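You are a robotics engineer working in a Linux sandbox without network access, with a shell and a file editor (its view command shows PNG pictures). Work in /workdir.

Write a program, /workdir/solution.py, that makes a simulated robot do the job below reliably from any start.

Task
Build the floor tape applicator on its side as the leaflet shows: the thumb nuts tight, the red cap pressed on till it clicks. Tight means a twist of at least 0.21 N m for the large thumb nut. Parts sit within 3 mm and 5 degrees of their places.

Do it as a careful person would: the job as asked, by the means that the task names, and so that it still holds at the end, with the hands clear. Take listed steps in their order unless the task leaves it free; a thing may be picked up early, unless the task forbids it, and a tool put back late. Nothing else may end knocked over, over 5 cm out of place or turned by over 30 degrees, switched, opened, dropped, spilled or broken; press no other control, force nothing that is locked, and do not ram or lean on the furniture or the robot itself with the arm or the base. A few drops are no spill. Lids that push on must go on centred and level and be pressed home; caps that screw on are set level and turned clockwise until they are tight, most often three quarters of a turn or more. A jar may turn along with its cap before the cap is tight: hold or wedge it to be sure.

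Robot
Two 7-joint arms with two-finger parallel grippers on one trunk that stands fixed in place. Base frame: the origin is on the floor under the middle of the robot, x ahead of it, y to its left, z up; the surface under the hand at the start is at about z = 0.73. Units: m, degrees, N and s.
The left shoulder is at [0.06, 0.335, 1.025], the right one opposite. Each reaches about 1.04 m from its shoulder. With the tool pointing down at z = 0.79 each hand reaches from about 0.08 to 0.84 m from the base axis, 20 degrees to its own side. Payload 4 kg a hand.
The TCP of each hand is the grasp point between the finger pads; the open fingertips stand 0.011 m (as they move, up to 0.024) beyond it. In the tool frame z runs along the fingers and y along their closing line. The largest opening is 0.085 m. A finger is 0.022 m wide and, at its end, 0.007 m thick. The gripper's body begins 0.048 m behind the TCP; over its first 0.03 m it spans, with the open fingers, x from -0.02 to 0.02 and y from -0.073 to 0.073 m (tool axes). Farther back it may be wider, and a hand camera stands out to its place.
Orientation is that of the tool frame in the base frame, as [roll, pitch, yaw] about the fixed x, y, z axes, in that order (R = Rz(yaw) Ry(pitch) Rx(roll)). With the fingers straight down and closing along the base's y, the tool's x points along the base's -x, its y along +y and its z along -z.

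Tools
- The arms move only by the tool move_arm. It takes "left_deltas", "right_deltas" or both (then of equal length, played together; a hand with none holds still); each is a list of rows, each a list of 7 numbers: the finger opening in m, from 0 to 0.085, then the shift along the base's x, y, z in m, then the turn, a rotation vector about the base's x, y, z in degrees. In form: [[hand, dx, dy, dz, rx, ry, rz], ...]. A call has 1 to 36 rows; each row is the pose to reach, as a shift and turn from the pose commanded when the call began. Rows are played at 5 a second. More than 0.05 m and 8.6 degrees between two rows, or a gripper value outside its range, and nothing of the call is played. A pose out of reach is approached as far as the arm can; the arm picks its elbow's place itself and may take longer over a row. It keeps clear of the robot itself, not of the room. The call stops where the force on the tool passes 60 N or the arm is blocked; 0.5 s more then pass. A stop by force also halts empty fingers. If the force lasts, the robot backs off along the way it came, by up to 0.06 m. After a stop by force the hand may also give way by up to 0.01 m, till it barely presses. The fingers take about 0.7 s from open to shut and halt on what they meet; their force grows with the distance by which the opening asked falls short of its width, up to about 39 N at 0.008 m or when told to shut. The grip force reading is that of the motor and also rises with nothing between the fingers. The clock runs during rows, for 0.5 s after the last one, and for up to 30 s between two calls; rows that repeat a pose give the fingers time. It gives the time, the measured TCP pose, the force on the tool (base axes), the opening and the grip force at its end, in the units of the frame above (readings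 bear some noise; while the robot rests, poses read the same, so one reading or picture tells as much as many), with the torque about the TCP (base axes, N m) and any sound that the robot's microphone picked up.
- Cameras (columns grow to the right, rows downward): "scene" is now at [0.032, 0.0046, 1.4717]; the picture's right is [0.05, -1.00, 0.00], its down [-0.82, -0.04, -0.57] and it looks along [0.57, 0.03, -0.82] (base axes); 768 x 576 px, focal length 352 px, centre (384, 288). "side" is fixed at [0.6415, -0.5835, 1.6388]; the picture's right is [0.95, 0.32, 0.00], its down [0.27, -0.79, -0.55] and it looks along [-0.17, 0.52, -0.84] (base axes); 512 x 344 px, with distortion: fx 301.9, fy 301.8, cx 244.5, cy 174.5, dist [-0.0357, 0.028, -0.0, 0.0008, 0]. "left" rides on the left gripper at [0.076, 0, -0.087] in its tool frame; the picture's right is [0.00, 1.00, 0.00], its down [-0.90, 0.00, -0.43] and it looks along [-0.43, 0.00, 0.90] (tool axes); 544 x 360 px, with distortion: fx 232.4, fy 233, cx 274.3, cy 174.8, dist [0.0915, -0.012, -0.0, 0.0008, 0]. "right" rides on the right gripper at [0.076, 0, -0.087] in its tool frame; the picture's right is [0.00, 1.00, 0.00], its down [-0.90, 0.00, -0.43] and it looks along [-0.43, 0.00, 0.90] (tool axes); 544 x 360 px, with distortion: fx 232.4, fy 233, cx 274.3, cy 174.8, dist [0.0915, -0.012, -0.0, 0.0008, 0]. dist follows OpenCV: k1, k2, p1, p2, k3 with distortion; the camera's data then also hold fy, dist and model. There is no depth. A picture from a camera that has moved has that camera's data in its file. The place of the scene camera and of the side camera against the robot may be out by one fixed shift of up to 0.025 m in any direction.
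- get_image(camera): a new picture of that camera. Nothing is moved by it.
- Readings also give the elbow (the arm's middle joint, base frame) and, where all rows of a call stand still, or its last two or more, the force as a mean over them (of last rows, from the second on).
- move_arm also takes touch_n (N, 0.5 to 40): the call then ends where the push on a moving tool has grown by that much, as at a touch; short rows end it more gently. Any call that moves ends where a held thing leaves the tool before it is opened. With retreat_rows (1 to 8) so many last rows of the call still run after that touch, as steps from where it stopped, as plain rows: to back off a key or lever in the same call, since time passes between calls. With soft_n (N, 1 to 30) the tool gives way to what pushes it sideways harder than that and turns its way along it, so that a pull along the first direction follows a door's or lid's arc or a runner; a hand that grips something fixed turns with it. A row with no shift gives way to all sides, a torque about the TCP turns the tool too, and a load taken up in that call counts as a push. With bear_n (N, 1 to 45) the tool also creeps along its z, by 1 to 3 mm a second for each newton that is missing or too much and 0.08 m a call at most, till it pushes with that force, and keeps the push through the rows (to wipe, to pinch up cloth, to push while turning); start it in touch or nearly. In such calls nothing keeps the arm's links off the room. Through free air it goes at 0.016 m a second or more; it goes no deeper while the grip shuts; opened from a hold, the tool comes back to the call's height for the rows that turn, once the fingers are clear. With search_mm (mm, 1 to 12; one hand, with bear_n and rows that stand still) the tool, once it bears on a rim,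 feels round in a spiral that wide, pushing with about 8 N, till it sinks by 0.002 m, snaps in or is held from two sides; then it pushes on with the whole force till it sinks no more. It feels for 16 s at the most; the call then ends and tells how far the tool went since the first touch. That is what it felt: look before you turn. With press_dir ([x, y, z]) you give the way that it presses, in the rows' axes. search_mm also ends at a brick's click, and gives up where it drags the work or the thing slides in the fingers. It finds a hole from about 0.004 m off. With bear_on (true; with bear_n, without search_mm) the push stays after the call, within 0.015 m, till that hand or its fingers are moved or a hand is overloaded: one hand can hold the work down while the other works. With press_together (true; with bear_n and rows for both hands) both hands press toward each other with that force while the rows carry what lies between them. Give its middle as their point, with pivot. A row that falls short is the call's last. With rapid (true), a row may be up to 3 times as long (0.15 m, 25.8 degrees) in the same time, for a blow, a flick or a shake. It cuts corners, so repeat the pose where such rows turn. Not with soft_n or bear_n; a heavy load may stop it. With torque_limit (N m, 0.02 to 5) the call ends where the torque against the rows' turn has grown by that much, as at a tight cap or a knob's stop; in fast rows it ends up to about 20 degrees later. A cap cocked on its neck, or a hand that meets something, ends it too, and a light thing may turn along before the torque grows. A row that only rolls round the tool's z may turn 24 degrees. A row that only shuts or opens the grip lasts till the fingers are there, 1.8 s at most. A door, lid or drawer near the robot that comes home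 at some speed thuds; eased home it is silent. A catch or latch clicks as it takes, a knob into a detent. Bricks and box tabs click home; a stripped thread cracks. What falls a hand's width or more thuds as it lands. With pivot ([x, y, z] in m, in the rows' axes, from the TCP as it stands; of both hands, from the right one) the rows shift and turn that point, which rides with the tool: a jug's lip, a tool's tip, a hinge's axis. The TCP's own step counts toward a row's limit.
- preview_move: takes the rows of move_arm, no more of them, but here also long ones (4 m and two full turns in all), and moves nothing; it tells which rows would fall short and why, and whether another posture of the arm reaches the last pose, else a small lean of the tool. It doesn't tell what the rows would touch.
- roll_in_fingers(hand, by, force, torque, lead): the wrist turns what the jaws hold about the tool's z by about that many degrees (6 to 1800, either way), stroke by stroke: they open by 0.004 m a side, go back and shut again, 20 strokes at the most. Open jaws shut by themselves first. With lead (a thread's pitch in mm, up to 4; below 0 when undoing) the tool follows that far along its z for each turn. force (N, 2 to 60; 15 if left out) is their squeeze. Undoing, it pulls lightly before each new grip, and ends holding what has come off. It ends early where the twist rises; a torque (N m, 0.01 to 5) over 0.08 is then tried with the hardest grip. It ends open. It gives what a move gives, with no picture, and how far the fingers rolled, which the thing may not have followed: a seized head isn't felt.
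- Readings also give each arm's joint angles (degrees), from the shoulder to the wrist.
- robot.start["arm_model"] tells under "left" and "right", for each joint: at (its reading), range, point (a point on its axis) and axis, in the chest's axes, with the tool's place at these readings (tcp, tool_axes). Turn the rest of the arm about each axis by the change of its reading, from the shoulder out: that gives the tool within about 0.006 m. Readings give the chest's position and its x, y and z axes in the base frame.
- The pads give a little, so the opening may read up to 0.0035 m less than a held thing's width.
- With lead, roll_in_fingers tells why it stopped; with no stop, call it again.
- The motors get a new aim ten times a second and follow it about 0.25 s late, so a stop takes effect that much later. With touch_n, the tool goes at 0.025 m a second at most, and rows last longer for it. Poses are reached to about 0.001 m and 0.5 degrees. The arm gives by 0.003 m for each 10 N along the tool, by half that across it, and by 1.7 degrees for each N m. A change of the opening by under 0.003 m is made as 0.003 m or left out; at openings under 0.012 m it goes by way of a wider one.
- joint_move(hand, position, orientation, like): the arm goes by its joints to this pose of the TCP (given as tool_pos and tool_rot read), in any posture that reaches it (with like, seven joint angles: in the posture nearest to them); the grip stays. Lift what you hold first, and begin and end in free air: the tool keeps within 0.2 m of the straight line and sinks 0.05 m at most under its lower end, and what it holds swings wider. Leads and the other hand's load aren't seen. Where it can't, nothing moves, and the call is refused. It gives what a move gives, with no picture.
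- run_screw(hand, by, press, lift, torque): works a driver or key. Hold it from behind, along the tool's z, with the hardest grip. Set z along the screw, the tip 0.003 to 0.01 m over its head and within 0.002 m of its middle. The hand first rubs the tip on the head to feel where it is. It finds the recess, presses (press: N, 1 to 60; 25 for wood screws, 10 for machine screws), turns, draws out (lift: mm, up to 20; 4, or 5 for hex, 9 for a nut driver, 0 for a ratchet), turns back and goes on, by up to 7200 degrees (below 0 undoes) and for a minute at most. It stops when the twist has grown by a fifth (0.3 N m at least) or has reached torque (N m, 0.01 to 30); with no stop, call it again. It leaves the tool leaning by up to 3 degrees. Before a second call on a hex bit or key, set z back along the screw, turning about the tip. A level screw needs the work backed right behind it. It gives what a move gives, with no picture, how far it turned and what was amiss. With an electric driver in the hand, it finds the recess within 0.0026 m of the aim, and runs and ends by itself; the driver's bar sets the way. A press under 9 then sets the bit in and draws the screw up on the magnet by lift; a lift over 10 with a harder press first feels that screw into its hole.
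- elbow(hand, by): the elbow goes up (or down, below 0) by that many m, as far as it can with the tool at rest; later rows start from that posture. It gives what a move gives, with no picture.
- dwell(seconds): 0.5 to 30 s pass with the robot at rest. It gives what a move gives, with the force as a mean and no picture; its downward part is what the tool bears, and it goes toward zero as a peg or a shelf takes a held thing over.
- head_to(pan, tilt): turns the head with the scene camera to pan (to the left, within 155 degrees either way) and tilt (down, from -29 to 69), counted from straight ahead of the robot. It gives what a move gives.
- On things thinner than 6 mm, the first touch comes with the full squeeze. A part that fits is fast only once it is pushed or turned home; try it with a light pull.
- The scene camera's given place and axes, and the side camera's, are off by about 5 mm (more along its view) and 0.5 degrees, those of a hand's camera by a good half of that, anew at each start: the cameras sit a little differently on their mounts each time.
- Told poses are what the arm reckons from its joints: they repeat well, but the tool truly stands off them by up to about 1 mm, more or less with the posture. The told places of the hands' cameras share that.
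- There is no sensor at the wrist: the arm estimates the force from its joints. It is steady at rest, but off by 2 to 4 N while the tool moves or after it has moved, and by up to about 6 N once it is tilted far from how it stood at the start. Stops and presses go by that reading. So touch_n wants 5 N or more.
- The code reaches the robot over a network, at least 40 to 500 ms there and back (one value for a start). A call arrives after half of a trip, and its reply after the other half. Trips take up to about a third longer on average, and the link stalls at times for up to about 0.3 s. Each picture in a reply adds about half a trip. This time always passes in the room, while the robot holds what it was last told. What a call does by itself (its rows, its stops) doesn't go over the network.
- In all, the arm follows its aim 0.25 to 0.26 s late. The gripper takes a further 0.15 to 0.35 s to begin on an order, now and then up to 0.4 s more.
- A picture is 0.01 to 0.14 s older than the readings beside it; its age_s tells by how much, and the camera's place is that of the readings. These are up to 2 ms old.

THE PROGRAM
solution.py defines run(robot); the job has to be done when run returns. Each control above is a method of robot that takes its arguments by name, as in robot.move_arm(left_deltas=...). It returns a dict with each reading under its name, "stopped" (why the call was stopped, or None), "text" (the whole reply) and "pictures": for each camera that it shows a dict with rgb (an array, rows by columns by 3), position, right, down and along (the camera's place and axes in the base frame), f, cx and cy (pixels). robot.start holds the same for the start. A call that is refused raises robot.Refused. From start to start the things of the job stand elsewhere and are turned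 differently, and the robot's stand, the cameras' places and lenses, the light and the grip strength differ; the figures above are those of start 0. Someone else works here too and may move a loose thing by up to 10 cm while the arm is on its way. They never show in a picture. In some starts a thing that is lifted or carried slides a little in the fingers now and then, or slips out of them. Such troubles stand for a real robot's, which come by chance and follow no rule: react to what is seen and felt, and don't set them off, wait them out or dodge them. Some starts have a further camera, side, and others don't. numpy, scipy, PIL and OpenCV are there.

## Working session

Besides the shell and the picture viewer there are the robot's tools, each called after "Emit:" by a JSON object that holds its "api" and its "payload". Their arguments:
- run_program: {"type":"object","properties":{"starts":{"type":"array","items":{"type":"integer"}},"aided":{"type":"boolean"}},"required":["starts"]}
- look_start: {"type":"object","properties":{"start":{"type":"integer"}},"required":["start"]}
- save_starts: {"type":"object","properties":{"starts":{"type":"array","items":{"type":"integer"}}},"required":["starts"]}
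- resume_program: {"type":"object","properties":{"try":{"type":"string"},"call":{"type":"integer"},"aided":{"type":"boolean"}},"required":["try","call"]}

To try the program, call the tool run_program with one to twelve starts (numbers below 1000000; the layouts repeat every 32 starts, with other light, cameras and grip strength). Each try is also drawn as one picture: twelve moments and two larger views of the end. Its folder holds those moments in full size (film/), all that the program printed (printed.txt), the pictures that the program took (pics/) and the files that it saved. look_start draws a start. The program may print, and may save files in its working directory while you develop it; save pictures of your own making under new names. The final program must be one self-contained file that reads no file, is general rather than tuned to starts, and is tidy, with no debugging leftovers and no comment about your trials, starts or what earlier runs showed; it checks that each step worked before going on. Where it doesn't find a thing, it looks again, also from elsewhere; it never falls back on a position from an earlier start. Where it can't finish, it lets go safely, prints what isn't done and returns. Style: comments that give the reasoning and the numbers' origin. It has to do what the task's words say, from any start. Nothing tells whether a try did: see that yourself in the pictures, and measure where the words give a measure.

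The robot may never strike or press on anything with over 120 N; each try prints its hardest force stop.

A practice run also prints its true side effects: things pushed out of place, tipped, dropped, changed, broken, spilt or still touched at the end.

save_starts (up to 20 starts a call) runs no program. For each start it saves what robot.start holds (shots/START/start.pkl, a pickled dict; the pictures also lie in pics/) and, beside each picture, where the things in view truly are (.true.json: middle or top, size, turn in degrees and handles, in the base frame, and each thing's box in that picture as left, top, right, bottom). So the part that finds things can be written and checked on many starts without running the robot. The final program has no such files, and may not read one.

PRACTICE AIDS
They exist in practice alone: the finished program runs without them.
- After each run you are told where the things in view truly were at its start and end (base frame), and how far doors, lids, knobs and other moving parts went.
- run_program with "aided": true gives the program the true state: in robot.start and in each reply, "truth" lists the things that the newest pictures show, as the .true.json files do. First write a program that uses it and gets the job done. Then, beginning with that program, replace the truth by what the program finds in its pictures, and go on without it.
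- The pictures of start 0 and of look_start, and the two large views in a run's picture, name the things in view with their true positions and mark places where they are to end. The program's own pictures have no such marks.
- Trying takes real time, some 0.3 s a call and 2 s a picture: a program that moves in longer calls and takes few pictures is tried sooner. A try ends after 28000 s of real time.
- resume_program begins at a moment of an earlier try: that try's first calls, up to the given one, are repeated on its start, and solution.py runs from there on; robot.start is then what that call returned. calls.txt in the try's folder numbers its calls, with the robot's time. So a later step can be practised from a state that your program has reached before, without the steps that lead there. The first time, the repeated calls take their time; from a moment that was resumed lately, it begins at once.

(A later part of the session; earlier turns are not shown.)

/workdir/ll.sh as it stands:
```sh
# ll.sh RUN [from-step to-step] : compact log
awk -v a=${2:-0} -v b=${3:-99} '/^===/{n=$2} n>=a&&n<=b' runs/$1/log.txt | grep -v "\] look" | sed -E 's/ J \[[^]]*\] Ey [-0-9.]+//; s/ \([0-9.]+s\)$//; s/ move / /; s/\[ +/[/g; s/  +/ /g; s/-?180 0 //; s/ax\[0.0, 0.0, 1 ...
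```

```bash
cd /workdir && ./ll.sh 024_start3 13 14 | sed -E "s/stopped in row ([0-9]+) \((left|right) hand\): the /STOP\1 /; s/'torque_limit'/tl/; s/, 'press_dir.*\]\}/}/" | cut -c1-135 | grep -v "# choose" | head -135
```

```text
=== 13 red cap S call 346 t645.4
[347] t649.3 r [718.2 -463.9 900.4] [180 -6 -37] F [-0.6 1.3 -0.1] Tz 0.1 g 50.8 0.1 
[349] t652.0 r [717.9 -463.6 789.6] [-42] F [-1.7 -0.9 -0.2] Tz 0.14 g 31.6 0.1 
[351] t653.5 r [718.2 -464. 782.1] [-42] F [-1.7 0.2 0.6] Tz 0.19 g 31.6 0.0 
[352] t655.1 r [717.9 -463.3 765.8] [-42] F [-0.5 0.9 0.7] Tz 0.12 g 31.6 0.1 {'touch_n': 8} 
[353] t657.0 r [717.8 -463.3 765.8] [-42] F [-0.5 0.9 0.6] Tz 0.13 g 20.0 28.0 
[354] t658.6 r [718.7 -463.4 778.1] [-42] F [-1.6 0.6 0.9] Tz 0.12 g 20.0 27.8 
 # take held [-0. -0. 26.4] ax[-0.0, -0.0, -1.0]
[355] t660.8 r [718.2 -463.6 901.5] [-42] F [-1.5 1.7 -0.3] Tz 0.03 g 20.0 27.7 
[356] t664.1 r [650.6 -278.7 900.5] [39] F [-2. 1.1 -1.3] Tz 0.16 g 20.0 27.7 
[357] t667.1 r [583.7 -93.5 900.3] [120] F [0. -0.2 -0.3] Tz 0.03 g 20.0 27.6 
 # measure_held slid[] q1.73 [-0.9 -0.2 26.3] ax[0.003, -0.001, -1.0] 
 # track [488.5 0.2 739.7] -89.59 q0.64 
[359] t669.7 r [584.1 -94.1 878.1] [120] F [0.3 -1.4 0.4] Tz 0.13 g 20.0 28.1 
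 # measure_held slid[] q1.70 [-1.3 -0.4 26.3] ax[0.004, 0.0, -1.0] 
 # track [488.8 0.3 739.7] -89.60 q0.62 
[361] t671.7 r [584.3 -93.3 875.6] [120] F [0. -0.9 0.5] Tz 0.22 g 20.0 28.0 
[362] t675.0 r [584.3 -94. 869.3] [120] F [-0.6 -1.8 0.9] Tz 0.16 g 20.0 27.7 {'touch_n': 7} STOP11 force on the tool changed by as mu 
[363] t678.2 r [584.2 -94.2 861.7] [120] F [-0.3 -2.1 1. ] Tz 0.29 g 20.0 28.3 {'bear_n': 7, 'press_dir': [0, 0, -1], 'search_mm': 3} s
[364] t679.3 r [584.3 -94.3 863.7] [120] F [-0.7 -2.2 0.6] Tz 0.12 g 20.0 28.0 
[365] t680.9 r [584. -94.6 861.4] [120] F [-1.1 -1.9 2.3] Tz 0.12 g 20.0 27.4 {'touch_n': 6} 
[366] t682.5 r [583.9 -94.6 860.5] [120] F [-1. -1.7 0. ] Tz 0.15 g 28.1 0.1 
[367] t684.0 r [584.3 -94.5 899.9] [120] F [-2.1 0.5 -1.4] Tz 0.04 g 28.1 0.2 
 # track [488.7 0. 739.6] -89.58 q0.65 
 # on_stud 1.76
 # look_at_seat (True, array([0.9, -0.2, 0.4]), '')
[369] t687.0 r [584.4 -94.9 899.5] [84] F [-1.1 0.5 -0.3] Tz 0.1 g 0.0 22.7 
 # track [488.2 -0.1 739.7] -89.63 q0.69 
[371] t688.6 r [583.6 -94.2 887.4] [84] F [-1.2 -0.5 1. ] Tz 0.17 g 0.0 22.0 
[372] t690.8 r [583.9 -94.4 876.6] [84] F [-1.2 -0.8 4.3] Tz 0.28 g 0.0 17.4 {'touch_n': 6} 
[373] t693.5 r [584.8 -94.4 875.3] [84] F [-6.6 -4. 23.9] Tz 0.08 g 0.0 17.8 {'bear_n': 25} ['heard: snap']
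[374] t694.7 r [584. -94.6 875.5] [84] F [-0.4 0.2 1.2] Tz 0.14 g 0.0 18.4 
[375] t695.9 r [583.5 -94.8 878. ] [84] F [-0.3 0.5 -0.2] Tz 0.1 g 0.0 21.7 
[376] t696.8 r [583.7 -95. 898.8] [84] F [-0.9 0.5 -0.4] Tz 0.11 g 0.0 21.6 
[377] t698.6 r [583.7 -95.1 898.9] [84] F [-0.7 -0.4 -0.1] Tz 0.16 g 50.0 0.0 
 # track [488.4 0.1 739.7] -89.60 q0.71 
 # on_stud 1.74
 # look_at_seat (True, array([0.5, -0.6, 0.3]), '')
=== 14 thumb nut A call 378 t698.6
[379] t702.2 r [718.5 -337.2 899.3] [90] F [-1.8 -0.1 1.5] Tz 0.13 g 59.2 0.0 
[381] t705.0 r [718.3 -337. 789.2] [90] F [-0.7 -0.3 1.1] Tz 0.12 g 41.3 0.1 
[383] t706.5 r [718. -336.9 781.4] [90] F [-0.2 -0.2 1.8] Tz 0.23 g 41.3 0.1 
[384] t708.3 r [718.3 -337.1 765.7] [90] F [-0.1 0.2 0.6] Tz 0.12 g 41.3 0.0 {'touch_n': 8} 
[385] t709.9 r [718.2 -337.1 765.6] [90] F [0. 0.2 0.7] Tz 0.13 g 30.0 27.4 
[386] t711.4 r [718.9 -337.1 777.9] [90] F [0. -0.7 0. ] Tz 0.15 g 30.0 27.6 
 # take held [0. 0. 25.8] ax[0.0, 0.0, -1.0]
[387] t713.8 r [718.1 -337. 900.8] [90] F [-0.1 0.9 -0.3] Tz 0.08 g 30.0 27.4 
[388] t716.3 r [595.8 -157.5 900.6] [26] F [0.3 2.8 -0.2] Tz 0.09 g 30.0 27.6 
[389] t718.7 r [488.4 0.6 900.7] [-29] F [-2.6 1. 0.3] Tz -0.05 g 30.0 27.6 
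 # measure_held slid[1. -0. -1.] q1.09 [0.3 -0.5 25.9] ax[-0.007, -0.0, -1.0] err [-0.1 0.4 -0.9] T0 y151.0
 # track [488.5 -0.1 739.8] -89.48 q0.76 
[391] t721.1 r [488.3 -0.5 883. ] [-30] F [-1.3 0.5 -0.6] Tz 0.04 g 30.0 28.1 
 # measure_held slid[1. 0. -0.] q1.32 [0.9 -0.5 26. ] ax[-0.007, 0.0, -1.0] err [0. 0.5 -0.3] T0 y151.0
 # track [488.6 -0.1 739.8] -89.37 q0.75 
[393] t723.2 r [487.4 0.2 880.4] [-30] F [-0.7 1. 0.3] Tz 0.07 g 30.0 27.7 
[394] t726.0 r [487.7 0.4 871.2] [-30] F [-1. 1. 1.] Tz 0.09 g 30.0 27.1 {'touch_n': 7} 
[395] t727.5 r [488. 0.4 869.2] [-30] F [-2.3 0.9 3.6] Tz 0.09 g 30.0 27.7 {'touch_n': 6} 
[396] t728.9 r [487.9 0.3 868. ] [-30] F [-1.3 0.8 1.9] Tz 0.24 g 36.9 0.1 
[397] t730.5 r [487.9 0.2 899.6] [-30] F [-2.1 1. 1.2] Tz 0.03 g 36.9 0.0 
 # track [488.5 0.3 739.8] -89.47 q0.76 
 # on_stud 1.28
 # look_at_seat (True, array([-0.3, -0. , 7.9]), 'err [0.5 0.5 -0.3] T0 y150.0')
[399] t734.6 r [488.8 0.1 899.3] [69] F [-2. 0.6 1.5] Tz 0.07 g 40.8 0.0 
[400] t738.0 r [489.2 0.3 898.9] [167] F [-0.7 0.8 -0.2] Tz 0.08 g 40.8 0.1 
[401] t740.8 r elbo [488.5 0.3 899. ] [168] F [-0.5 0.2 -0.6] Tz 0.04 g 40.8 0.1 {'by': 0.3} 
 # track [488.4 -0.3 740.1] -89.71 q0.69 
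[403] t744.2 r [488.6 -0. 862.8] [168] F [-1. 0.9 1.5] Tz 0.1 g 40.8 0.0 {'touch_n': 10} 
[404] t746.0 r [488.7 0.2 863.2] [168] F [-0.8 1.9 1.6] Tz 0.01 g 29.1 27.7 
[405] t755.9 r [488.8 1.2 862.2] [-92] F [-0.7 5.4 -0.6] Tz 0.09 g 29.1 27.9 {tl: 0.22} 
[406] t757.7 r [488.8 1.1 862.2] [-92] F [-0.9 5.3 -0.6] Tz 0.05 g 29.1 28.3 
 # twist 0.05
[407] t759.1 r [489. 0.2 862. ] [-92] F [-1.1 2.9 0.5] Tz 0.15 g 40.8 0.0 
[408] t764.1 r [487.8 -0.7 862.6] [167] F [-0.7 -0.5 0.9] Tz 0.02 g 40.8 0.0 
 # track [489.4 0.4 740. ] -90.10 q0.70 
[410] t765.8 r [488.9 -0.7 862.6] [167] F [-1.1 -0.4 1.1] Tz 0.1 g 40.8 0.1 {'touch_n': 10} 
[411] t767.3 r [488.7 0.6 863. ] [167] F [-0.4 2.6 1.4] Tz 0.13 g 29.6 27.7 
[412] t773.3 r [488.4 0.9 861.8] [-93] F [-0.6 3.4 0.2] Tz 0.07 g 29.6 27.3 {tl: 0.22} 
[413] t775.1 r [488.4 0.9 861.8] [-93] F [-0.5 3.2 0.2] Tz 0.06 g 29.6 27.8 
 # twist 0.06
[414] t776.6 r [488.7 -0.2 861.7] [-92] F [-0.8 0.5 0.1] Tz 0.03 g 41.3 0.0 
[415] t781.4 r [488.7 -0.6 862.2] [168] F [-0.9 -0.1 0.2] Tz 0.05 g 41.3 0.0 
 # track [489. 0. 739.9] -90.00 q0.71 
[417] t783.8 r [489.7 -0.5 863.4] [168] F [-1.1 -0.3 0. ] Tz 0.01 g 41.3 0.1 {'touch_n': 10} 
[418] t785.4 r [489.7 0.3 863.4] [168] F [-0.5 1.5 0.3] Tz -0.01 g 30.0 27.6 
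[419] t795.3 r [489.3 1.9 861.9] [-93] F [-2.5 3.3 -0.9] Tz 0.03 g 30.0 28.0 {tl: 0.22} 
[420] t797.1 r [489.2 1.7 861.9] [-93] F [-3.2 2.6 -0.9] Tz 0.01 g 30.0 28.3 
 # twist 0.01
[421] t798.7 r [489.3 -0.1 862.2] [-93] F [-2.8 -0.4 -0.3] Tz -0.02 g 40.8 0.1 
[422] t803.6 r [489.6 -0.1 862.7] [168] F [-3.2 -0.8 0.3] Tz 0.09 g 40.8 0.0 
 # track [489.5 -0.1 739.9] -90.11 q0.70 
[424] t805.3 r [489.4 -0.2 862.7] [168] F [-3.2 -0.8 0.3] Tz 0.11 g 40.4 0.0 {'touch_n': 10} 
[425] t806.8 r [489.4 0.2 862.9] [168] F [-2.4 1.5 0.4] Tz 0.07 g 29.1 27.5 
[426] t812.8 r [488.9 1. 861.5] [-92] F [-1.9 2.1 0.5] Tz 0.0 g 29.1 27.9 {tl: 0.22} 
[427] t814.5 r [488.9 1. 861.5] [-92] F [-1.6 2.5 0.6] Tz -0.06 g 29.1 27.2 
 # twist -0.06
[428] t816.1 r [489.7 -0.7 862.5] [-92] F [0.1 0.8 0.6] Tz 0.15 g 40.8 0.1 
[429] t821.1 r [489.6 0.1 863. ] [168] F [-1.3 -0.2 1.1] Tz -0.01 g 40.8 0.1 
 # track [489.9 -0.3 739.9] -90.21 q0.72 
[431] t822.8 r [489.7 -0. 862.4] [168] F [-0.6 0.1 1.2] Tz 0.05 g 40.8 0.1 {'touch_n': 10} 
[432] t824.4 r [489.8 0.3 862.5] [168] F [0.2 2.7 1.2] Tz 0.03 g 29.6 27.8 
[433] t831.1 r [489.1 1.3 861.4] [-92] F [-3.9 5.6 0.7] Tz 0.11 g 29.6 27.0 {tl: 0.22} 
[434] t832.9 r [489. 1.1 861.4] [-92] F [-4.3 5.1 0.8] Tz 0.08 g 29.6 27.7 
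 # twist 0.08
[435] t834.5 r [489.6 -0.8 861.6] [-92] F [-0.6 0.9 0.7] Tz -0.01 g 40.8 0.0 
[436] t839.5 r [490.5 -0.4 863. ] [168] F [-0.1 0.8 0.9] Tz 0.19 g 40.8 0.1 
 # track [489.6 -0.2 739.8] -90.16 q0.71 
[438] t841.1 r [490.4 0.7 863. ] [168] F [-0.1 0.7 0.4] Tz 0.07 g 40.8 0.0 {'touch_n': 10} 
[439] t842.7 r [490.2 0.3 863.1] [168] F [-0.6 -0.9 0.8] Tz 0.06 g 30.0 27.7 
[440] t849.0 r [489.7 2. 861.9] [-93] F [-2.3 4.6 1.2] Tz 0.05 g 30.0 28.3 {tl: 0.22} 
[441] t850.8 r [489.6 1.9 861.9] [-93] F [-2.5 4.5 1.1] Tz 0.02 g 30.0 28.1 
 # twist 0.02
[442] t852.2 r [490.3 0.4 862. ] [-92] F [-1.4 0.3 -0.3] Tz 0.09 g 40.8 0.1 
[443] t857.2 r [489.3 -1.2 862.5] [167] F [-1.9 -0.4 -0.7] Tz 0.05 g 40.8 0.1 
 # track [490.5 -0. 739.9] -90.35 q0.73 
[445] t858.8 r [490.4 0.2 862.6] [167] F [-1.7 -0.6 0.1] Tz 0.12 g 40.8 0.1 {'touch_n': 10} 
[446] t860.6 r [490.3 0.4 862.4] [167] F [-1.6 0.2 -0.1] Tz 0.07 g 29.1 27.6 
[447] t866.6 r [489.8 1.4 861.5] [-93] F [-2.5 5.5 -0.5] Tz 0.07 g 29.1 27.9 {tl: 0.22} 
[448] t868.3 r [489.8 1.3 861.5] [-93] F [-2.5 5.5 -0.5] Tz 0.03 g 29.1 27.5 
 # twist 0.03
[449] t869.9 r [490.3 -0.5 861.6] [-93] F [-1.3 2.7 -1.1] Tz 0.13 g 41.3 0.1 
[450] t875.1 r [490.6 0.5 862.2] [168] F [-1.1 0.2 -1.1] Tz -0.04 g 41.3 0.0 
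 # track [490.3 0.1 739.9] -90.44 q0.69 
[452] t876.8 r [490.4 -0.3 862.6] [168] F [-1.2 0.1 -1.1] Tz 0.08 g 41.3 0.1 {'touch_n': 10} 
[453] t878.5 r [490.3 0.9 862.5] [168] F [-1.3 -0.7 -0.7] Tz 0.12 g 29.6 28.1 
[454] t884.5 r [489.8 1.3 861.6] [-92] F [-4.8 1.8 1. ] Tz 0.22 g 29.6 27.9 {tl: 0.22} 
[455] t886.2 r [489.8 1.3 861.6] [-92] F [-4.6 2. 1. ] Tz 0.2 g 29.6 27.0 
 # twist 0.2
[456] t888.0 r [489.9 1.2 861.6] [-92] F [-4.5 2. 1. ] Tz 0.18 g 29.6 27.8 
 # twist 0.18
[457] t889.0 r [489.9 1.2 861.5] [-96] F [-2. 1.6 1.1] Tz 0.11 g 29.6 27.7 
[458] t890.7 r [489.8 1.2 861.5] [-96] F [-2.4 1.5 1.2] Tz 0.12 g 29.6 27.9 
 # twist 0.12
[459] t892.3 r [490.8 0.7 861.9] [-96] F [-1.1 -1.1 0.5] Tz 0.07 g 40.8 0.1 
[460] t897.4 r [490.7 -0.1 862.2] [168] F [-0.8 0.7 -0.6] Tz 0.06 g 40.8 0.1 
 # track [490.5 -0.3 739.9] -90.35 q0.73 
```

View /workdir/runs/024_start3/film.png

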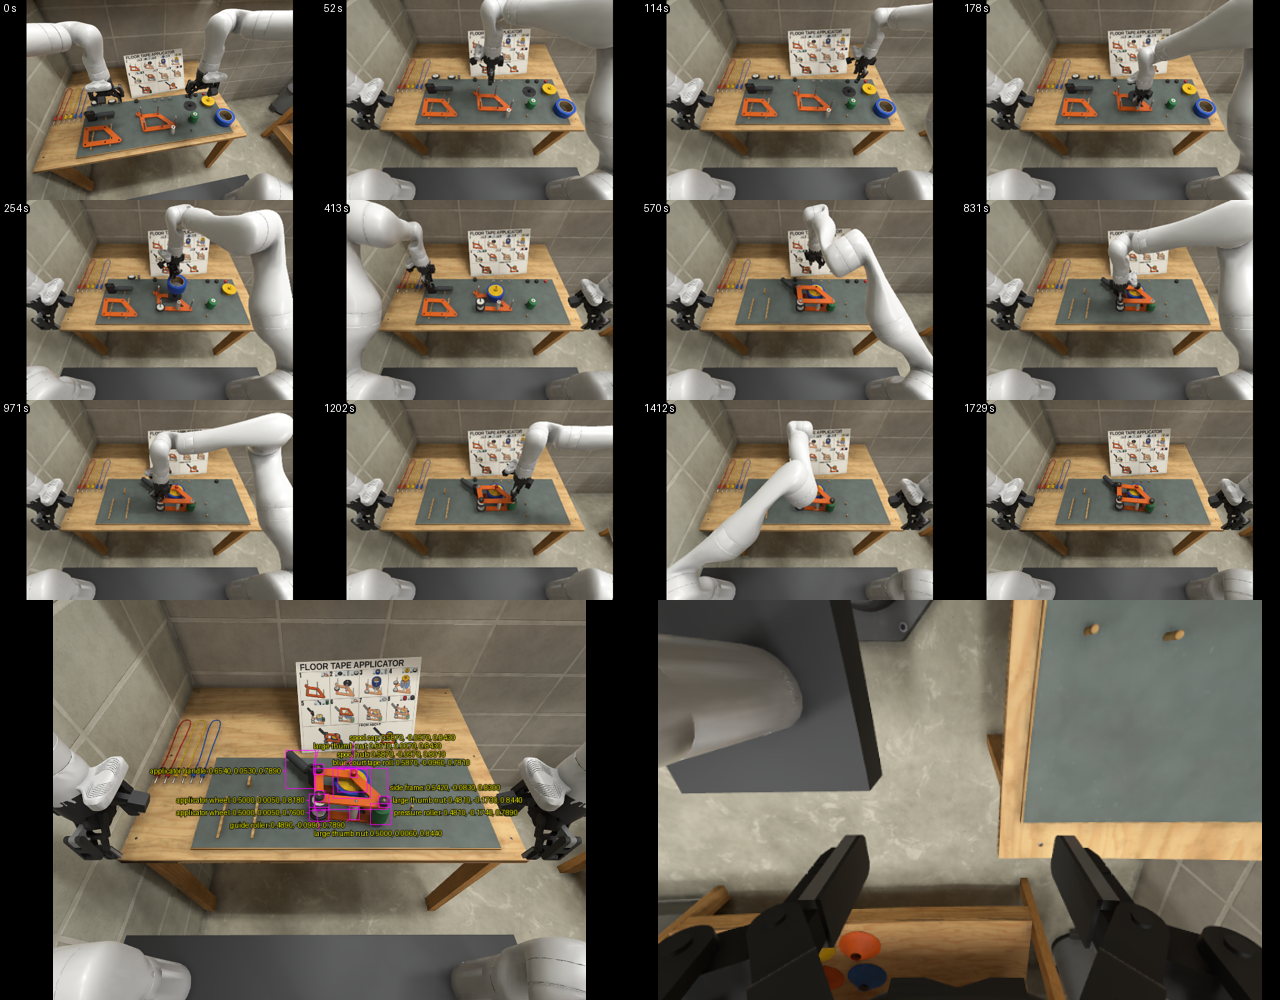

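```bash
cd /workdir && f(){ ./ll.sh 024_start3 $1 $1 | sed -E "s/stopped in row ([0-9]+) \((left|right) hand\): the /STOP\1 /; s/'torque_limit'/tl/; s/, 'press_dir.*\]\}/}/" | cut -c1-125 | grep -v "# choose" | grep -v "# twist"; }; f 14 | tail -22; echo; f 15 | grep -E "track|tl:|STOP|!!!|look_at" | cut -c1-110 | tail -22; f 15 | tail -14;  echo; f 16 | grep -E "track|tl:|STOP|!!!|look_at" | cut -c1-110 | tail -32; ls runs/024_start3 runs/024_start3/film
```

```text
[498] t951.8 r [490.1 1. 862.1] [46] F [-2.7 0.6 -0.3] Tz -0.3 g 28.8 27.5 {tl: 0.22} STOP2 torque grew by the amount asked; 
[499] t953.5 r [490.1 1. 862.1] [46] F [-2.6 1. -0.3] Tz -0.23 g 28.8 27.7 
[500] t954.6 r [490.5 1.2 862. ] [44] F [-0.5 -0.6 0.8] Tz -0.04 g 28.8 27.5 {tl: 0.22} STOP2 torque grew by the amount asked
[501] t956.4 r [490.4 1.2 861.9] [179 0 44] F [-0.3 -0.9 1.2] Tz 0.04 g 28.8 27.9 
[502] t957.4 r [490.1 0.8 861.9] [42] F [-1.3 -1.1 0.4] Tz -0.13 g 29.1 27.8 {tl: 0.22} STOP2 torque grew by the amount asked
[503] t959.2 r [490.1 0.9 861.9] [42] F [-1.4 -1.7 0.3] Tz -0.02 g 29.1 27.4 
[504] t960.3 r [490.3 1. 861.9] [41] F [-0.2 0.8 1.2] Tz 0.0 g 29.1 27.6 {tl: 0.22} STOP2 torque grew by the amount asked; th
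[505] t962.0 r [490.3 1. 861.9] [41] F [0.7 1. 1.4] Tz 0.05 g 29.1 27.5 
[506] t963.1 r [489.8 0.6 861.9] [40] F [-0.2 0.5 0.9] Tz 0.03 g 29.1 27.9 {tl: 0.22} STOP2 torque grew by the amount asked; 
[507] t964.9 r [489.8 0.6 861.9] [40] F [-0.9 0.3 0.9] Tz 0.09 g 29.1 28.0 
[508] t965.9 r [490.2 0.9 861.9] [39] F [1.9 1.4 0.4] Tz -0.14 g 29.6 28.3 {tl: 0.22} STOP2 torque grew by the amount asked; 
[509] t967.6 r [490.2 0.9 861.9] [39] F [2.8 1.3 0.4] Tz -0.1 g 29.6 27.7 
[510] t968.7 r [490. 0.7 861.9] [39] F [0.1 0. 1.3] Tz 0.12 g 29.6 28.2 {tl: 0.22} STOP2 torque grew by the amount asked; th 
[511] t970.4 r [489.9 0.7 861.9] [39] F [-0.3 0.3 1.3] Tz 0.22 g 29.6 27.7 
[512] t971.4 r [490. 0.6 861.8] [35] F [-0.4 -0.8 1.9] Tz 0.41 g 29.6 28.0 
[513] t973.2 r [489.9 0.5 861.8] [35] F [0.6 0. 1.1] Tz 0.41 g 29.6 28.1 
[514] t974.7 r [489.9 0.5 861.9] [35] F [0.2 0. 0.6] Tz 0.18 g 40.8 0.0 
[515] t976.3 r [490. 0.7 899.9] [35] F [-1.9 1.6 -0.5] Tz 0.05 g 40.8 0.1 
[516] t977.9 r [489.9 1. 900. ] [35] F [-2. 1.8 -0.3] Tz 0.07 g 49.6 0.0 
 # track [491.1 1. 740.3] -90.81 q0.83 
 # on_stud 1.05
 # look_at_seat (True, array([-0.4, -0.6, 0.1]), 'err [-0.4 0.4 -0.7] T0 y149.0')

[557] t1058.8 r [485.8 -180.9 863.6] [102] F [-1.9 -0.2 -0.2] Tz 0.1 g 30.0 27.7 {tl: 0.22} STOP6 torque grew 
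[559] t1065.6 r [486.8 -179.7 862.1] [-108] F [-0.4 -0.2 1.7] Tz 0.06 g 30.0 27.8 {tl: 0.22} 
 # track [490.2 -1.2 740.6] -89.66 q0.67 
[566] t1083.7 r [487.7 -181.1 861.6] [-110] F [-1.6 1.7 0.5] Tz -0.02 g 28.8 27.3 {tl: 0.22} 
 # track [489.4 -1.9 740.6] -89.26 q0.69 
[573] t1102.8 r [488. -181.4 862.3] [-111] F [0.6 2.7 1. ] Tz 0.14 g 29.6 27.7 {tl: 0.22} 
 # track [488.9 -2.1 740.6] -88.79 q0.65 
[580] t1123.0 r [488.5 -182.1 862.4] [-110] F [-2.2 0.5 0.5] Tz 0.11 g 30.0 27.4 {tl: 0.22} 
 # track [488.5 -2.9 740.6] -88.47 q0.64 
[587] t1140.9 r [489.9 -182.2 862.5] [-111] F [-0.4 4.3 0.8] Tz 0.05 g 28.8 28.3 {tl: 0.22} 
 # track [488.2 -3.6 740.6] -87.97 q0.68 
[594] t1158.8 r [490.5 -183.2 862.6] [-110] F [-2.2 2.9 -0.4] Tz 0.2 g 29.6 27.9 {tl: 0.22} 
 # track [487.7 -3.5 740.5] -87.68 q0.65 
[604] t1177.5 r [490.6 -182.6 863.4] [83] F [-1.3 3.2 0.3] Tz -0.11 g 29.6 27.6 {tl: 0.22} STOP8 torque grew b
[606] t1180.6 r [490.2 -184.7 863.2] [69] F [-0.6 0.2 1.3] Tz -0.2 g 28.8 27.7 {tl: 0.22} STOP3 torque grew by
[608] t1183.5 r [490.2 -184.6 863.2] [66] F [0.1 -0.5 2.5] Tz -0.16 g 28.8 27.9 {tl: 0.22} STOP2 torque grew b
[610] t1186.4 r [490.4 -184.2 863.2] [62] F [-1.1 1. 0.4] Tz -0.05 g 28.8 27.9 {tl: 0.22} STOP2 torque grew by
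[612] t1189.2 r [490.2 -184.7 863.1] [59] F [-0.7 0.3 0.6] Tz 0.01 g 29.1 27.9 {tl: 0.22} STOP2 torque grew by
[614] t1192.0 r [490.7 -183.9 863.2] [59] F [-1.3 1.9 0.1] Tz 0.0 g 29.1 28.1 {tl: 0.22} STOP2 torque grew by 
[616] t1194.8 r [490.4 -184.3 863.2] [58] F [-2.2 1.2 1.1] Tz 0.2 g 29.1 27.2 {tl: 0.22} STOP2 torque grew by 
 # track [488.2 -3.5 739.9] -87.71 q0.86 
 # look_at_seat (True, array([0.3, -0.8, 0.4]), 'err [-0.4 1.1 -0.6] T0 y-74.0')
[612] t1189.2 r [490.2 -184.7 863.1] [59] F [-0.7 0.3 0.6] Tz 0.01 g 29.1 27.9 {tl: 0.22} STOP2 torque grew by the amount ask
[613] t1191.0 r [490.2 -184.7 863.2] [59] F [-0.6 0. 0.8] Tz 0.05 g 29.1 28.2 
[614] t1192.0 r [490.7 -183.9 863.2] [59] F [-1.3 1.9 0.1] Tz 0.0 g 29.1 28.1 {tl: 0.22} STOP2 torque grew by the amount aske
[615] t1193.8 r [490.7 -183.9 863.2] [59] F [-0.7 2.6 0.1] Tz 0.02 g 29.1 27.7 
[616] t1194.8 r [490.4 -184.3 863.2] [58] F [-2.2 1.2 1.1] Tz 0.2 g 29.1 27.2 {tl: 0.22} STOP2 torque grew by the amount aske
[617] t1196.5 r [490.4 -184.3 863.2] [58] F [-2.7 0.2 1.2] Tz 0.29 g 29.1 27.8 
[618] t1197.5 r [490.6 -184.1 863.2] [55] F [-0.5 1.4 1.1] Tz 0.58 g 29.6 27.6 
[619] t1199.3 r [490.6 -184.1 863.2] [55] F [-0.7 0.9 1.1] Tz 0.5 g 29.6 27.7 
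[620] t1200.8 r [490.6 -184.1 863.2] [54] F [-0.9 1. 1.1] Tz 0.15 g 41.6 0.0 
[621] t1202.4 r [490.5 -184.6 900.1] [54] F [-2.2 1.3 1.3] Tz 0.02 g 41.6 0.0 
[622] t1204.0 r [490.7 -184.3 900.1] [54] F [-2.1 1.5 1.2] Tz 0.02 g 50.4 0.1 
 # track [488.2 -3.5 739.9] -87.71 q0.86 
 # on_stud 1.58
 # look_at_seat (True, array([0.3, -0.8, 0.4]), 'err [-0.4 1.1 -0.6] T0 y-74.0')

[838] t1609.0 l [599.8 6.7 862.3] [87] F [1.8 2.6 1. ] Tz -0.21 g 29.6 27.9 {tl: 0.22} STOP2 torque grew by th
[840] t1611.8 l [599.7 5.4 862.1] [87] F [1.1 -1.1 -0.8] Tz -0.1 g 29.6 27.8 {tl: 0.22} STOP2 torque grew by t
[842] t1614.7 l [600.2 8.1 862.4] [82] F [-0.2 1.9 -1.1] Tz -0.29 g 30.0 27.8 {tl: 0.22} STOP2 torque grew by 
!!! thumb nut on H: move_arm was refused: row 1 steps farther than a row can; nothing moved
 # track [500. 2.9 739.7] -94.00 q0.63 
[850] t1627.7 l [600.1 5.5 862.9] [96] F [-1. 0.3 1. ] Tz -0.21 g 28.8 27.6 {tl: 0.22} STOP2 torque grew by th
[852] t1630.5 l [600. 5.5 862.9] [96] F [0.9 0.4 -0.1] Tz -0.23 g 28.8 27.8 {tl: 0.22} STOP2 torque grew by th
[854] t1633.3 l [600. 5.5 862.9] [95] F [1.1 -1.2 0. ] Tz -0.09 g 29.1 28.3 {tl: 0.22} STOP2 torque grew by th
[856] t1636.1 l [600.1 5.4 862.9] [95] F [0.6 0.4 0.2] Tz -0.15 g 29.1 28.0 {tl: 0.22} STOP2 torque grew by th
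[858] t1638.9 l [600. 5.6 862.9] [94] F [1. 0.7 1.2] Tz -0.1 g 29.1 27.5 {tl: 0.22} STOP2 torque grew by the a
[860] t1641.7 l [600. 5.4 862.9] [94] F [0.2 0.6 0.7] Tz 0.03 g 29.1 27.5 {tl: 0.22} STOP2 torque grew by the 
[862] t1644.5 l [599.8 6.2 863. ] [93] F [-0.7 -0.2 0.9] Tz 0.03 g 29.1 27.9 {tl: 0.22} STOP2 torque grew by t
[870] t1655.8 l [599.6 5.2 862.8] [63] F [0.3 1.9 -0.1] Tz -0.12 g 29.1 27.7 {tl: 0.22} STOP3 torque grew by t
[872] t1658.7 l [598.4 3.7 863. ] [62] F [0. -0.3 -0.8] Tz -0.24 g 29.1 28.0 {tl: 0.22} STOP2 torque grew by t
!!! thumb nut on H: move_arm was refused: row 1 steps farther than a row can; nothing moved
 # track [500.3 3. 739.6] -94.13 q0.67 
[880] t1672.3 l [600.4 6.1 862.3] [96] F [0.3 2.8 0.8] Tz -0.28 g 28.8 27.7 {tl: 0.22} STOP2 torque grew by th
[882] t1675.1 l [600.3 5.8 862.3] [94] F [1.1 -0.6 0.2] Tz -0.09 g 29.1 28.0 {tl: 0.22} STOP2 torque grew by t
[884] t1677.9 l [599.8 7.1 862. ] [94] F [0. 2.1 0.8] Tz -0.13 g 29.1 27.0 {tl: 0.22} STOP2 torque grew by the
[886] t1680.7 l [600.7 5.2 862.2] [93] F [-0.4 -1.9 -1.4] Tz -0.06 g 29.1 27.6 {tl: 0.22} STOP2 torque grew by
[888] t1683.5 l [600.6 7.3 862.1] [93] F [-1.3 2.2 1.4] Tz -0.07 g 29.1 28.2 {tl: 0.22} STOP2 torque grew by t
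[890] t1686.3 l [600.3 5.2 861.9] [92] F [1.3 -1.7 0.3] Tz -0.15 g 29.1 28.4 {tl: 0.22} STOP2 torque grew by t
[892] t1689.1 l [600.5 6.9 862. ] [90] F [-0.9 1.5 0.1] Tz -0.02 g 29.6 28.1 {tl: 0.22} STOP2 torque grew by t
[894] t1691.9 l [600.6 5.2 862.1] [89] F [0.9 -1.3 -1. ] Tz 0.02 g 29.6 28.1 {tl: 0.22} STOP2 torque grew by t
[896] t1695.4 l [601. 7.4 861.7] [64] F [0.2 0.8 0. ] Tz -0.13 g 29.1 27.7 {tl: 0.22} STOP3 torque grew by the
[898] t1698.2 l [601.5 8. 861.9] [64] F [-0.5 1.5 0.2] Tz 0.06 g 29.1 27.6 {tl: 0.22} STOP2 torque grew by the
!!! thumb nut on H: move_arm was refused: row 1 steps farther than a row can; nothing moved
 # track [500.5 3.3 739.6] -94.33 q0.66 
[906] t1711.8 l [600.8 5.5 862.6] [95] F [-0.5 1.2 1.8] Tz -0.08 g 28.8 28.3 {tl: 0.22} STOP2 torque grew by t
 # track [500.9 3.4 739.7] -94.40 q0.65 
 # look_at_seat (True, array([-0.4, 0. , -0.2]), 'err [0.4 -0.9 -0.5] T0 y140.0')
!!! The applicator is built.
runs/024_start3:
calls.txt
film
film.png
log.txt
pics
printed.txt
shots.pkl
solution.py
state.pkl

runs/024_start3/film:
00_0s.png
01_52s.png
02_114s.png
03_178s.png
04_254s.png
05_413s.png
06_570s.png
07_831s.png
08_971s.png
09_1202s.png
10_1412s.png
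11_1729s.png
```

```bash
cd /workdir && f(){ ./ll.sh 024_start3 $1 $1 | sed -E "s/stopped in row ([0-9]+) \((left|right) hand\): the /STOP\1 /; s/'torque_limit'/tl/; s/, 'press_dir.*\]\}/}/; s/ torque grew.*//" | cut -c1-105 | grep -v "# choose" | grep -v "# twist"; }; f 14 | awk -F'[][]' '$2>=460 && $2<=498' | grep -vE "g 4[01]\."; echo;  f 16 | awk -F'[][]' '$2>=650 && $2<=735' | grep -vE "g 4[01]\." | head -64
```

```text
 # track [488.5 -0.1 739.8] -89.48 q0.76 
 # track [488.6 -0.1 739.8] -89.37 q0.75 
 # track [488.5 0.3 739.8] -89.47 q0.76 
 # track [488.4 -0.3 740.1] -89.71 q0.69 
 # track [489.4 0.4 740. ] -90.10 q0.70 
 # track [489. 0. 739.9] -90.00 q0.71 
 # track [489.5 -0.1 739.9] -90.11 q0.70 
 # track [489.9 -0.3 739.9] -90.21 q0.72 
 # track [489.6 -0.2 739.8] -90.16 q0.71 
 # track [490.5 -0. 739.9] -90.35 q0.73 
 # track [490.3 0.1 739.9] -90.44 q0.69 
 # track [490.5 -0.3 739.9] -90.35 q0.73 
[463] t900.6 r [490.7 0.2 862.3] [168] F [-0.5 1.5 -0.2] Tz 0.07 g 30.0 28.3 
[464] t903.0 r [490.1 -0.1 862.1] [102] F [-1.2 -0.4 -0.8] Tz -0.08 g 29.6 27.9 {tl: 0.22} STOP8
[465] t904.8 r [490.1 -0.1 862.1] [102] F [-1.1 -0.7 -0.7] Tz -0.05 g 29.6 27.8 
[466] t905.8 r [490. -0.1 862.1] [100] F [-0.3 2.2 1.1] Tz -0.08 g 29.1 26.8 {tl: 0.22} STOP2
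[467] t907.6 r [490. -0.1 862.1] [100] F [-0.6 1.9 1.1] Tz -0.06 g 29.1 27.7 
[468] t908.7 r [489.9 0.1 862.1] [98] F [-2. 1.2 0.2] Tz -0.14 g 29.6 27.7 {tl: 0.22} STOP2
[469] t910.5 r [489.9 0.1 862.1] [98] F [-1.8 1.2 0.2] Tz -0.11 g 29.6 28.3 
[470] t911.5 r [489.9 -0. 862. ] [97] F [-1.9 0.6 -0.5] Tz -0.04 g 29.6 28.1 {tl: 0.22} STOP2
[471] t913.3 r [489.9 -0. 862. ] [97] F [-1.8 0. -0.5] Tz -0.01 g 29.6 27.9 
[472] t914.3 r [489.9 0.4 862.1] [96] F [0.2 -0.7 0. ] Tz -0.17 g 30.0 27.6 {tl: 0.22} STOP2
[473] t916.1 r [489.8 0.3 862.1] [96] F [0.3 -0.7 0.4] Tz -0.15 g 30.0 27.4 
[474] t917.2 r [489.8 -0. 862.1] [94] F [0. -0.9 0.6] Tz 0.01 g 30.0 27.6 {tl: 0.22} STOP2
[475] t918.9 r [489.8 -0. 862.1] [179 0 94] F [-0.5 -1.5 0.3] Tz 0.06 g 30.0 28.0 
[476] t920.5 r [490.1 0.6 862.1] [72] F [-0.7 2.4 1.6] Tz 0.04 g 29.1 28.3 {tl: 0.22} STOP3
[477] t922.3 r [490.1 0.5 862.1] [72] F [-0.3 2.9 1.6] Tz 0.05 g 29.1 28.1 
[478] t923.3 r [490. -0.1 862. ] [71] F [-0.3 -0.5 2.2] Tz 0.02 g 29.1 27.9 {tl: 0.22} STOP2
[479] t925.1 r [489.9 -0.1 862.1] [71] F [-0.2 -1. 2.2] Tz 0.11 g 29.1 28.0 
[480] t926.1 r [490.1 0.4 862. ] [71] F [-0.4 0.6 0.9] Tz 0.06 g 29.1 27.4 {tl: 0.22} STOP2
[481] t927.9 r [490.1 0.4 862.1] [71] F [0.5 0.6 1. ] Tz 0.11 g 29.1 27.7 
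[482] t928.9 r [489.6 -0.4 862.1] [70] F [-0.1 1.4 0.9] Tz 0.02 g 29.1 27.7 {tl: 0.22} STOP2
[483] t930.7 r [489.6 -0.4 862.1] [70] F [-0.7 0.6 1.2] Tz 0.06 g 29.1 28.2 
[484] t931.7 r [489.9 0.2 862.3] [70] F [0.3 3.7 -0.5] Tz -0.03 g 29.1 27.8 {tl: 0.22} STOP2
[485] t933.5 r [489.9 0.2 862.3] [70] F [0.9 4.3 -0.5] Tz 0.03 g 29.1 27.6 
[486] t934.5 r [489.6 -0.1 862.1] [69] F [-0.5 1.6 -0.9] Tz -0.1 g 29.6 27.8 {tl: 0.22} STOP2
[487] t936.3 r [489.6 -0. 862.1] [69] F [-0.5 1.2 -1. ] Tz -0.07 g 29.6 27.9 
[488] t937.4 r [489.9 0.5 862.3] [67] F [-0.5 1.2 0. ] Tz -0.19 g 29.6 27.4 {tl: 0.22} STOP2
[489] t939.1 r [489.9 0.5 862.3] [67] F [0.6 1.3 0. ] Tz -0.17 g 29.6 27.3 
[490] t940.2 r [489.6 -0. 862.2] [66] F [-1.5 -0.5 0.7] Tz -0.12 g 29.6 27.8 {tl: 0.22} STOP2
[491] t942.0 r [489.6 0.1 862.2] [66] F [-2. -1.1 0.5] Tz -0.09 g 29.6 27.8 
[492] t943.0 r [489.7 0.4 862.2] [65] F [-0.4 -0.1 1.6] Tz -0.03 g 29.6 27.8 {tl: 0.22} STOP2
[493] t944.8 r [489.8 0.3 862.2] [65] F [0.2 -0.2 1.8] Tz 0.04 g 29.6 27.3 
[494] t945.8 r [489.7 0.1 862.1] [64] F [-0.4 0.2 0.9] Tz -0.21 g 30.0 27.9 {tl: 0.22} STOP2
[495] t947.6 r [489.7 0.1 862.1] [64] F [-0.3 -0.3 1. ] Tz -0.21 g 30.0 27.9 
[496] t948.9 r [489.9 0.8 862.1] [49] F [-2.2 0.5 0.7] Tz -0.27 g 28.8 28.1 {tl: 0.22} STOP3
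[497] t950.6 r [489.9 0.8 862.1] [50] F [-2.1 0. 0.7] Tz -0.29 g 28.8 28.1 
[498] t951.8 r [490.1 1. 862.1] [46] F [-2.7 0.6 -0.3] Tz -0.3 g 28.8 27.5 {tl: 0.22} STOP2
 # track [491.1 1. 740.3] -90.81 q0.83 

[650] t1261.6 l [588.4 8.6 862.2] [-161] F [-0.1 2.4 -0.2] Tz 0.03 g 29.6 27.9 {tl: 0.22} 
[651] t1263.4 l [588.4 8.6 862.2] [-162] F [0.8 2. -0.1] Tz 0.0 g 29.6 27.8 
[656] t1273.2 l [587.9 8.1 862.6] [99] F [-1.2 0.2 0.4] Tz 0.01 g 29.1 27.7 
[657] t1279.2 l [588.9 8.5 861.8] [-162] F [0.2 2.3 1.1] Tz -0.02 g 29.1 27.8 {tl: 0.22} 
[658] t1281.0 l [588.9 8.5 861.8] [-162] F [0.6 2.5 0.9] Tz -0.02 g 29.1 28.0 
[663] t1290.8 l [588.8 8. 861.9] [98] F [-3. 1. -0.4] Tz -0.05 g 30.0 28.2 
[664] t1300.3 l [590.6 8.6 861.4] [-162] F [1. -1.2 0.4] Tz 0.05 g 30.0 27.7 {tl: 0.22} 
[665] t1302.1 l [590.6 8.5 861.4] [-162] F [0.7 -1. 0.4] Tz 0.05 g 30.0 28.1 
[670] t1312.2 l [591. 7.7 861.7] [98] F [-2.5 0.4 0.6] Tz -0.04 g 29.6 27.4 
[671] t1320.1 l [592. 8.5 861.1] [-161] F [1.4 -0.2 -0.7] Tz -0.07 g 29.6 27.6 {tl: 0.22} 
[672] t1321.9 l [592. 8.5 861.1] [-161] F [1.2 -0.1 -0.6] Tz -0.08 g 29.6 27.8 
[677] t1332.4 l [591.7 8. 861.7] [99] F [-2.6 1.5 0. ] Tz -0.01 g 29.1 27.6 
[678] t1338.4 l [592.7 8.3 860.9] [-161] F [0.2 -0.2 -0.1] Tz -0.04 g 29.1 28.1 {tl: 0.22} 
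[679] t1340.2 l [592.7 8.3 860.9] [-161] F [0. -0.1 -0.2] Tz -0.02 g 29.1 28.0 
[684] t1350.1 l [592.9 7.5 862.3] [98] F [-4.2 -0.5 1.7] Tz 0.01 g 30.0 28.1 
[685] t1356.0 l [594.6 8.2 861.5] [-162] F [1.6 1.8 2.3] Tz -0.04 g 30.0 28.0 {tl: 0.22} 
[686] t1357.8 l [594.6 8.2 861.6] [-162] F [1.9 1.3 2.8] Tz -0.04 g 30.0 27.5 
[691] t1367.7 l [593.9 7.8 862.4] [98] F [-1.4 1.4 1.1] Tz -0.11 g 29.6 27.8 
[692] t1373.1 l [594.3 8.1 862.1] [-1] F [0. 0. -1.] Tz -0.05 g 29.6 27.7 {tl: 0.22} STOP12
[693] t1374.9 l [594.3 8.1 862.1] [-1] F [0. -0.5 -0.7] Tz -0.04 g 29.6 27.7 
[694] t1379.3 l [595.4 8. 861.8] [-162] F [1.9 1.1 -0.6] Tz -0.02 g 29.6 27.8 {tl: 0.22} 
[695] t1381.0 l [595.3 8. 861.8] [-162] F [2.8 0.3 -0.4] Tz -0.02 g 29.6 28.1 
[700] t1391.0 l [595.1 7.5 862.4] [98] F [-1.5 -0.5 -1.1] Tz 0.01 g 29.1 27.4 
[701] t1396.9 l [596.9 7.8 861.6] [-162] F [1.9 1.8 -0.1] Tz -0.07 g 29.1 27.5 {tl: 0.22} 
[702] t1398.7 l [596.9 7.9 861.6] [-162] F [1.7 1.5 -0.1] Tz -0.07 g 29.1 27.9 
[707] t1408.7 l [596.2 7.8 862.5] [99] F [-2.8 1. 1.3] Tz -0.06 g 30.0 28.2 
[708] t1411.9 l [597.4 7.8 862.1] [10] F [0.7 0.4 -0.7] Tz -0.22 g 30.0 28.0 {tl: 0.22} STOP10
[709] t1413.7 l [597.4 7.9 862. ] [10] F [1.2 0.3 -0.7] Tz -0.19 g 29.6 27.9 
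[710] t1414.8 l [597.2 7.8 862. ] [8] F [-1.1 0.5 1.9] Tz -0.23 g 29.6 27.3 {tl: 0.22} STOP2
[711] t1416.5 l [597.2 7.9 862. ] [8] F [-1.5 0.2 2.3] Tz -0.18 g 29.6 27.7 
[712] t1417.6 l [597.6 7.9 862.1] [6] F [-0.1 -0.6 -0.7] Tz -0.16 g 30.0 27.9 {tl: 0.22} STOP2
[713] t1419.4 l [597.5 7.9 862.1] [6] F [0.2 -0.6 -0.6] Tz -0.16 g 30.0 28.1 
[714] t1420.4 l [596.2 7.8 862.1] [5] F [-4.1 2.1 0.1] Tz -0.19 g 30.0 27.5 {tl: 0.22} STOP2
[715] t1422.2 l [596.2 7.8 862.1] [5] F [-3.7 1.8 0. ] Tz -0.16 g 30.0 27.9 
[716] t1423.6 l [599.1 7.1 862.1] [-16] F [-0.2 1.4 0.9] Tz -0.27 g 29.1 27.6 {tl: 0.22} STOP4
[717] t1425.4 l [599. 7.2 862.2] [-15] F [-0.1 1.2 0. ] Tz -0.17 g 29.1 27.4 
[718] t1427.2 l [599. 7.1 862.1] [-15] F [-1.3 0.4 0.3] Tz 0.08 g 39.2 0.0 
[719] t1428.8 l [598.9 7.7 899.8] [-15] F [0.5 0.8 1. ] Tz -0.02 g 39.2 0.0 
[720] t1431.1 l [597.5 6.9 899.7] [43] F [0.2 0.2 -0.4] Tz -0.04 g 42.3 0.2 
[721] t1434.0 l elbo [597.9 7.8 899.8] [42] F [-0.1 -0.1 0.7] Tz -0.06 g 42.3 0.1 {'by': 0.3} 
[722] t1436.5 l [597.3 6.6 899.7] [99] F [-0.8 -0.5 0.4] Tz -0.2 g 42.3 0.0 
[724] t1439.9 l [597.1 6.6 861.9] [99] F [0.6 -1.1 1.1] Tz 0.08 g 42.3 0.0 {'touch_n': 10} 
[725] t1441.6 l [597.2 6.8 862.6] [99] F [0.7 -1. 1. ] Tz 0.15 g 29.6 27.7 
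[726] t1442.7 l [597.2 6.8 862.6] [98] F [-0.6 0.2 1.1] Tz -0.02 g 29.1 27.5 {tl: 0.22} STOP2
[727] t1444.5 l [597.3 6.8 862.6] [98] F [-1.1 0.1 1.3] Tz 0.02 g 29.1 27.9 
[728] t1445.5 l [597.2 7. 862.6] [97] F [-0.4 1.6 1.5] Tz -0.07 g 29.1 27.7 {tl: 0.22} STOP2
[729] t1447.3 l [597.2 7. 862.6] [97] F [0.3 1.5 1.5] Tz -0.06 g 29.1 28.2 
[730] t1448.3 l [597.2 6.9 862.6] [96] F [-0.9 0.7 1.8] Tz -0.01 g 29.1 28.0 {tl: 0.22} STOP2
[731] t1450.0 l [597.2 6.9 862.6] [96] F [-1.1 0.3 3. ] Tz -0.07 g 29.1 28.1 
[732] t1451.1 l [597.2 7.1 862.6] [96] F [-0.2 -0.8 0.3] Tz 0.0 g 29.1 28.1 {tl: 0.22} STOP2
[733] t1452.8 l [597.2 7.1 862.6] [96] F [0. -1. 0.2] Tz 0.1 g 29.1 27.6 
[734] t1453.9 l [597.2 7.2 862.6] [95] F [0.7 0.2 1.3] Tz -0.1 g 29.1 27.0 {tl: 0.22} STOP2
[735] t1455.6 l [597.2 7.2 862.6] [95] F [-0.7 0.2 2.2] Tz -0.06 g 29.1 27.6 
```

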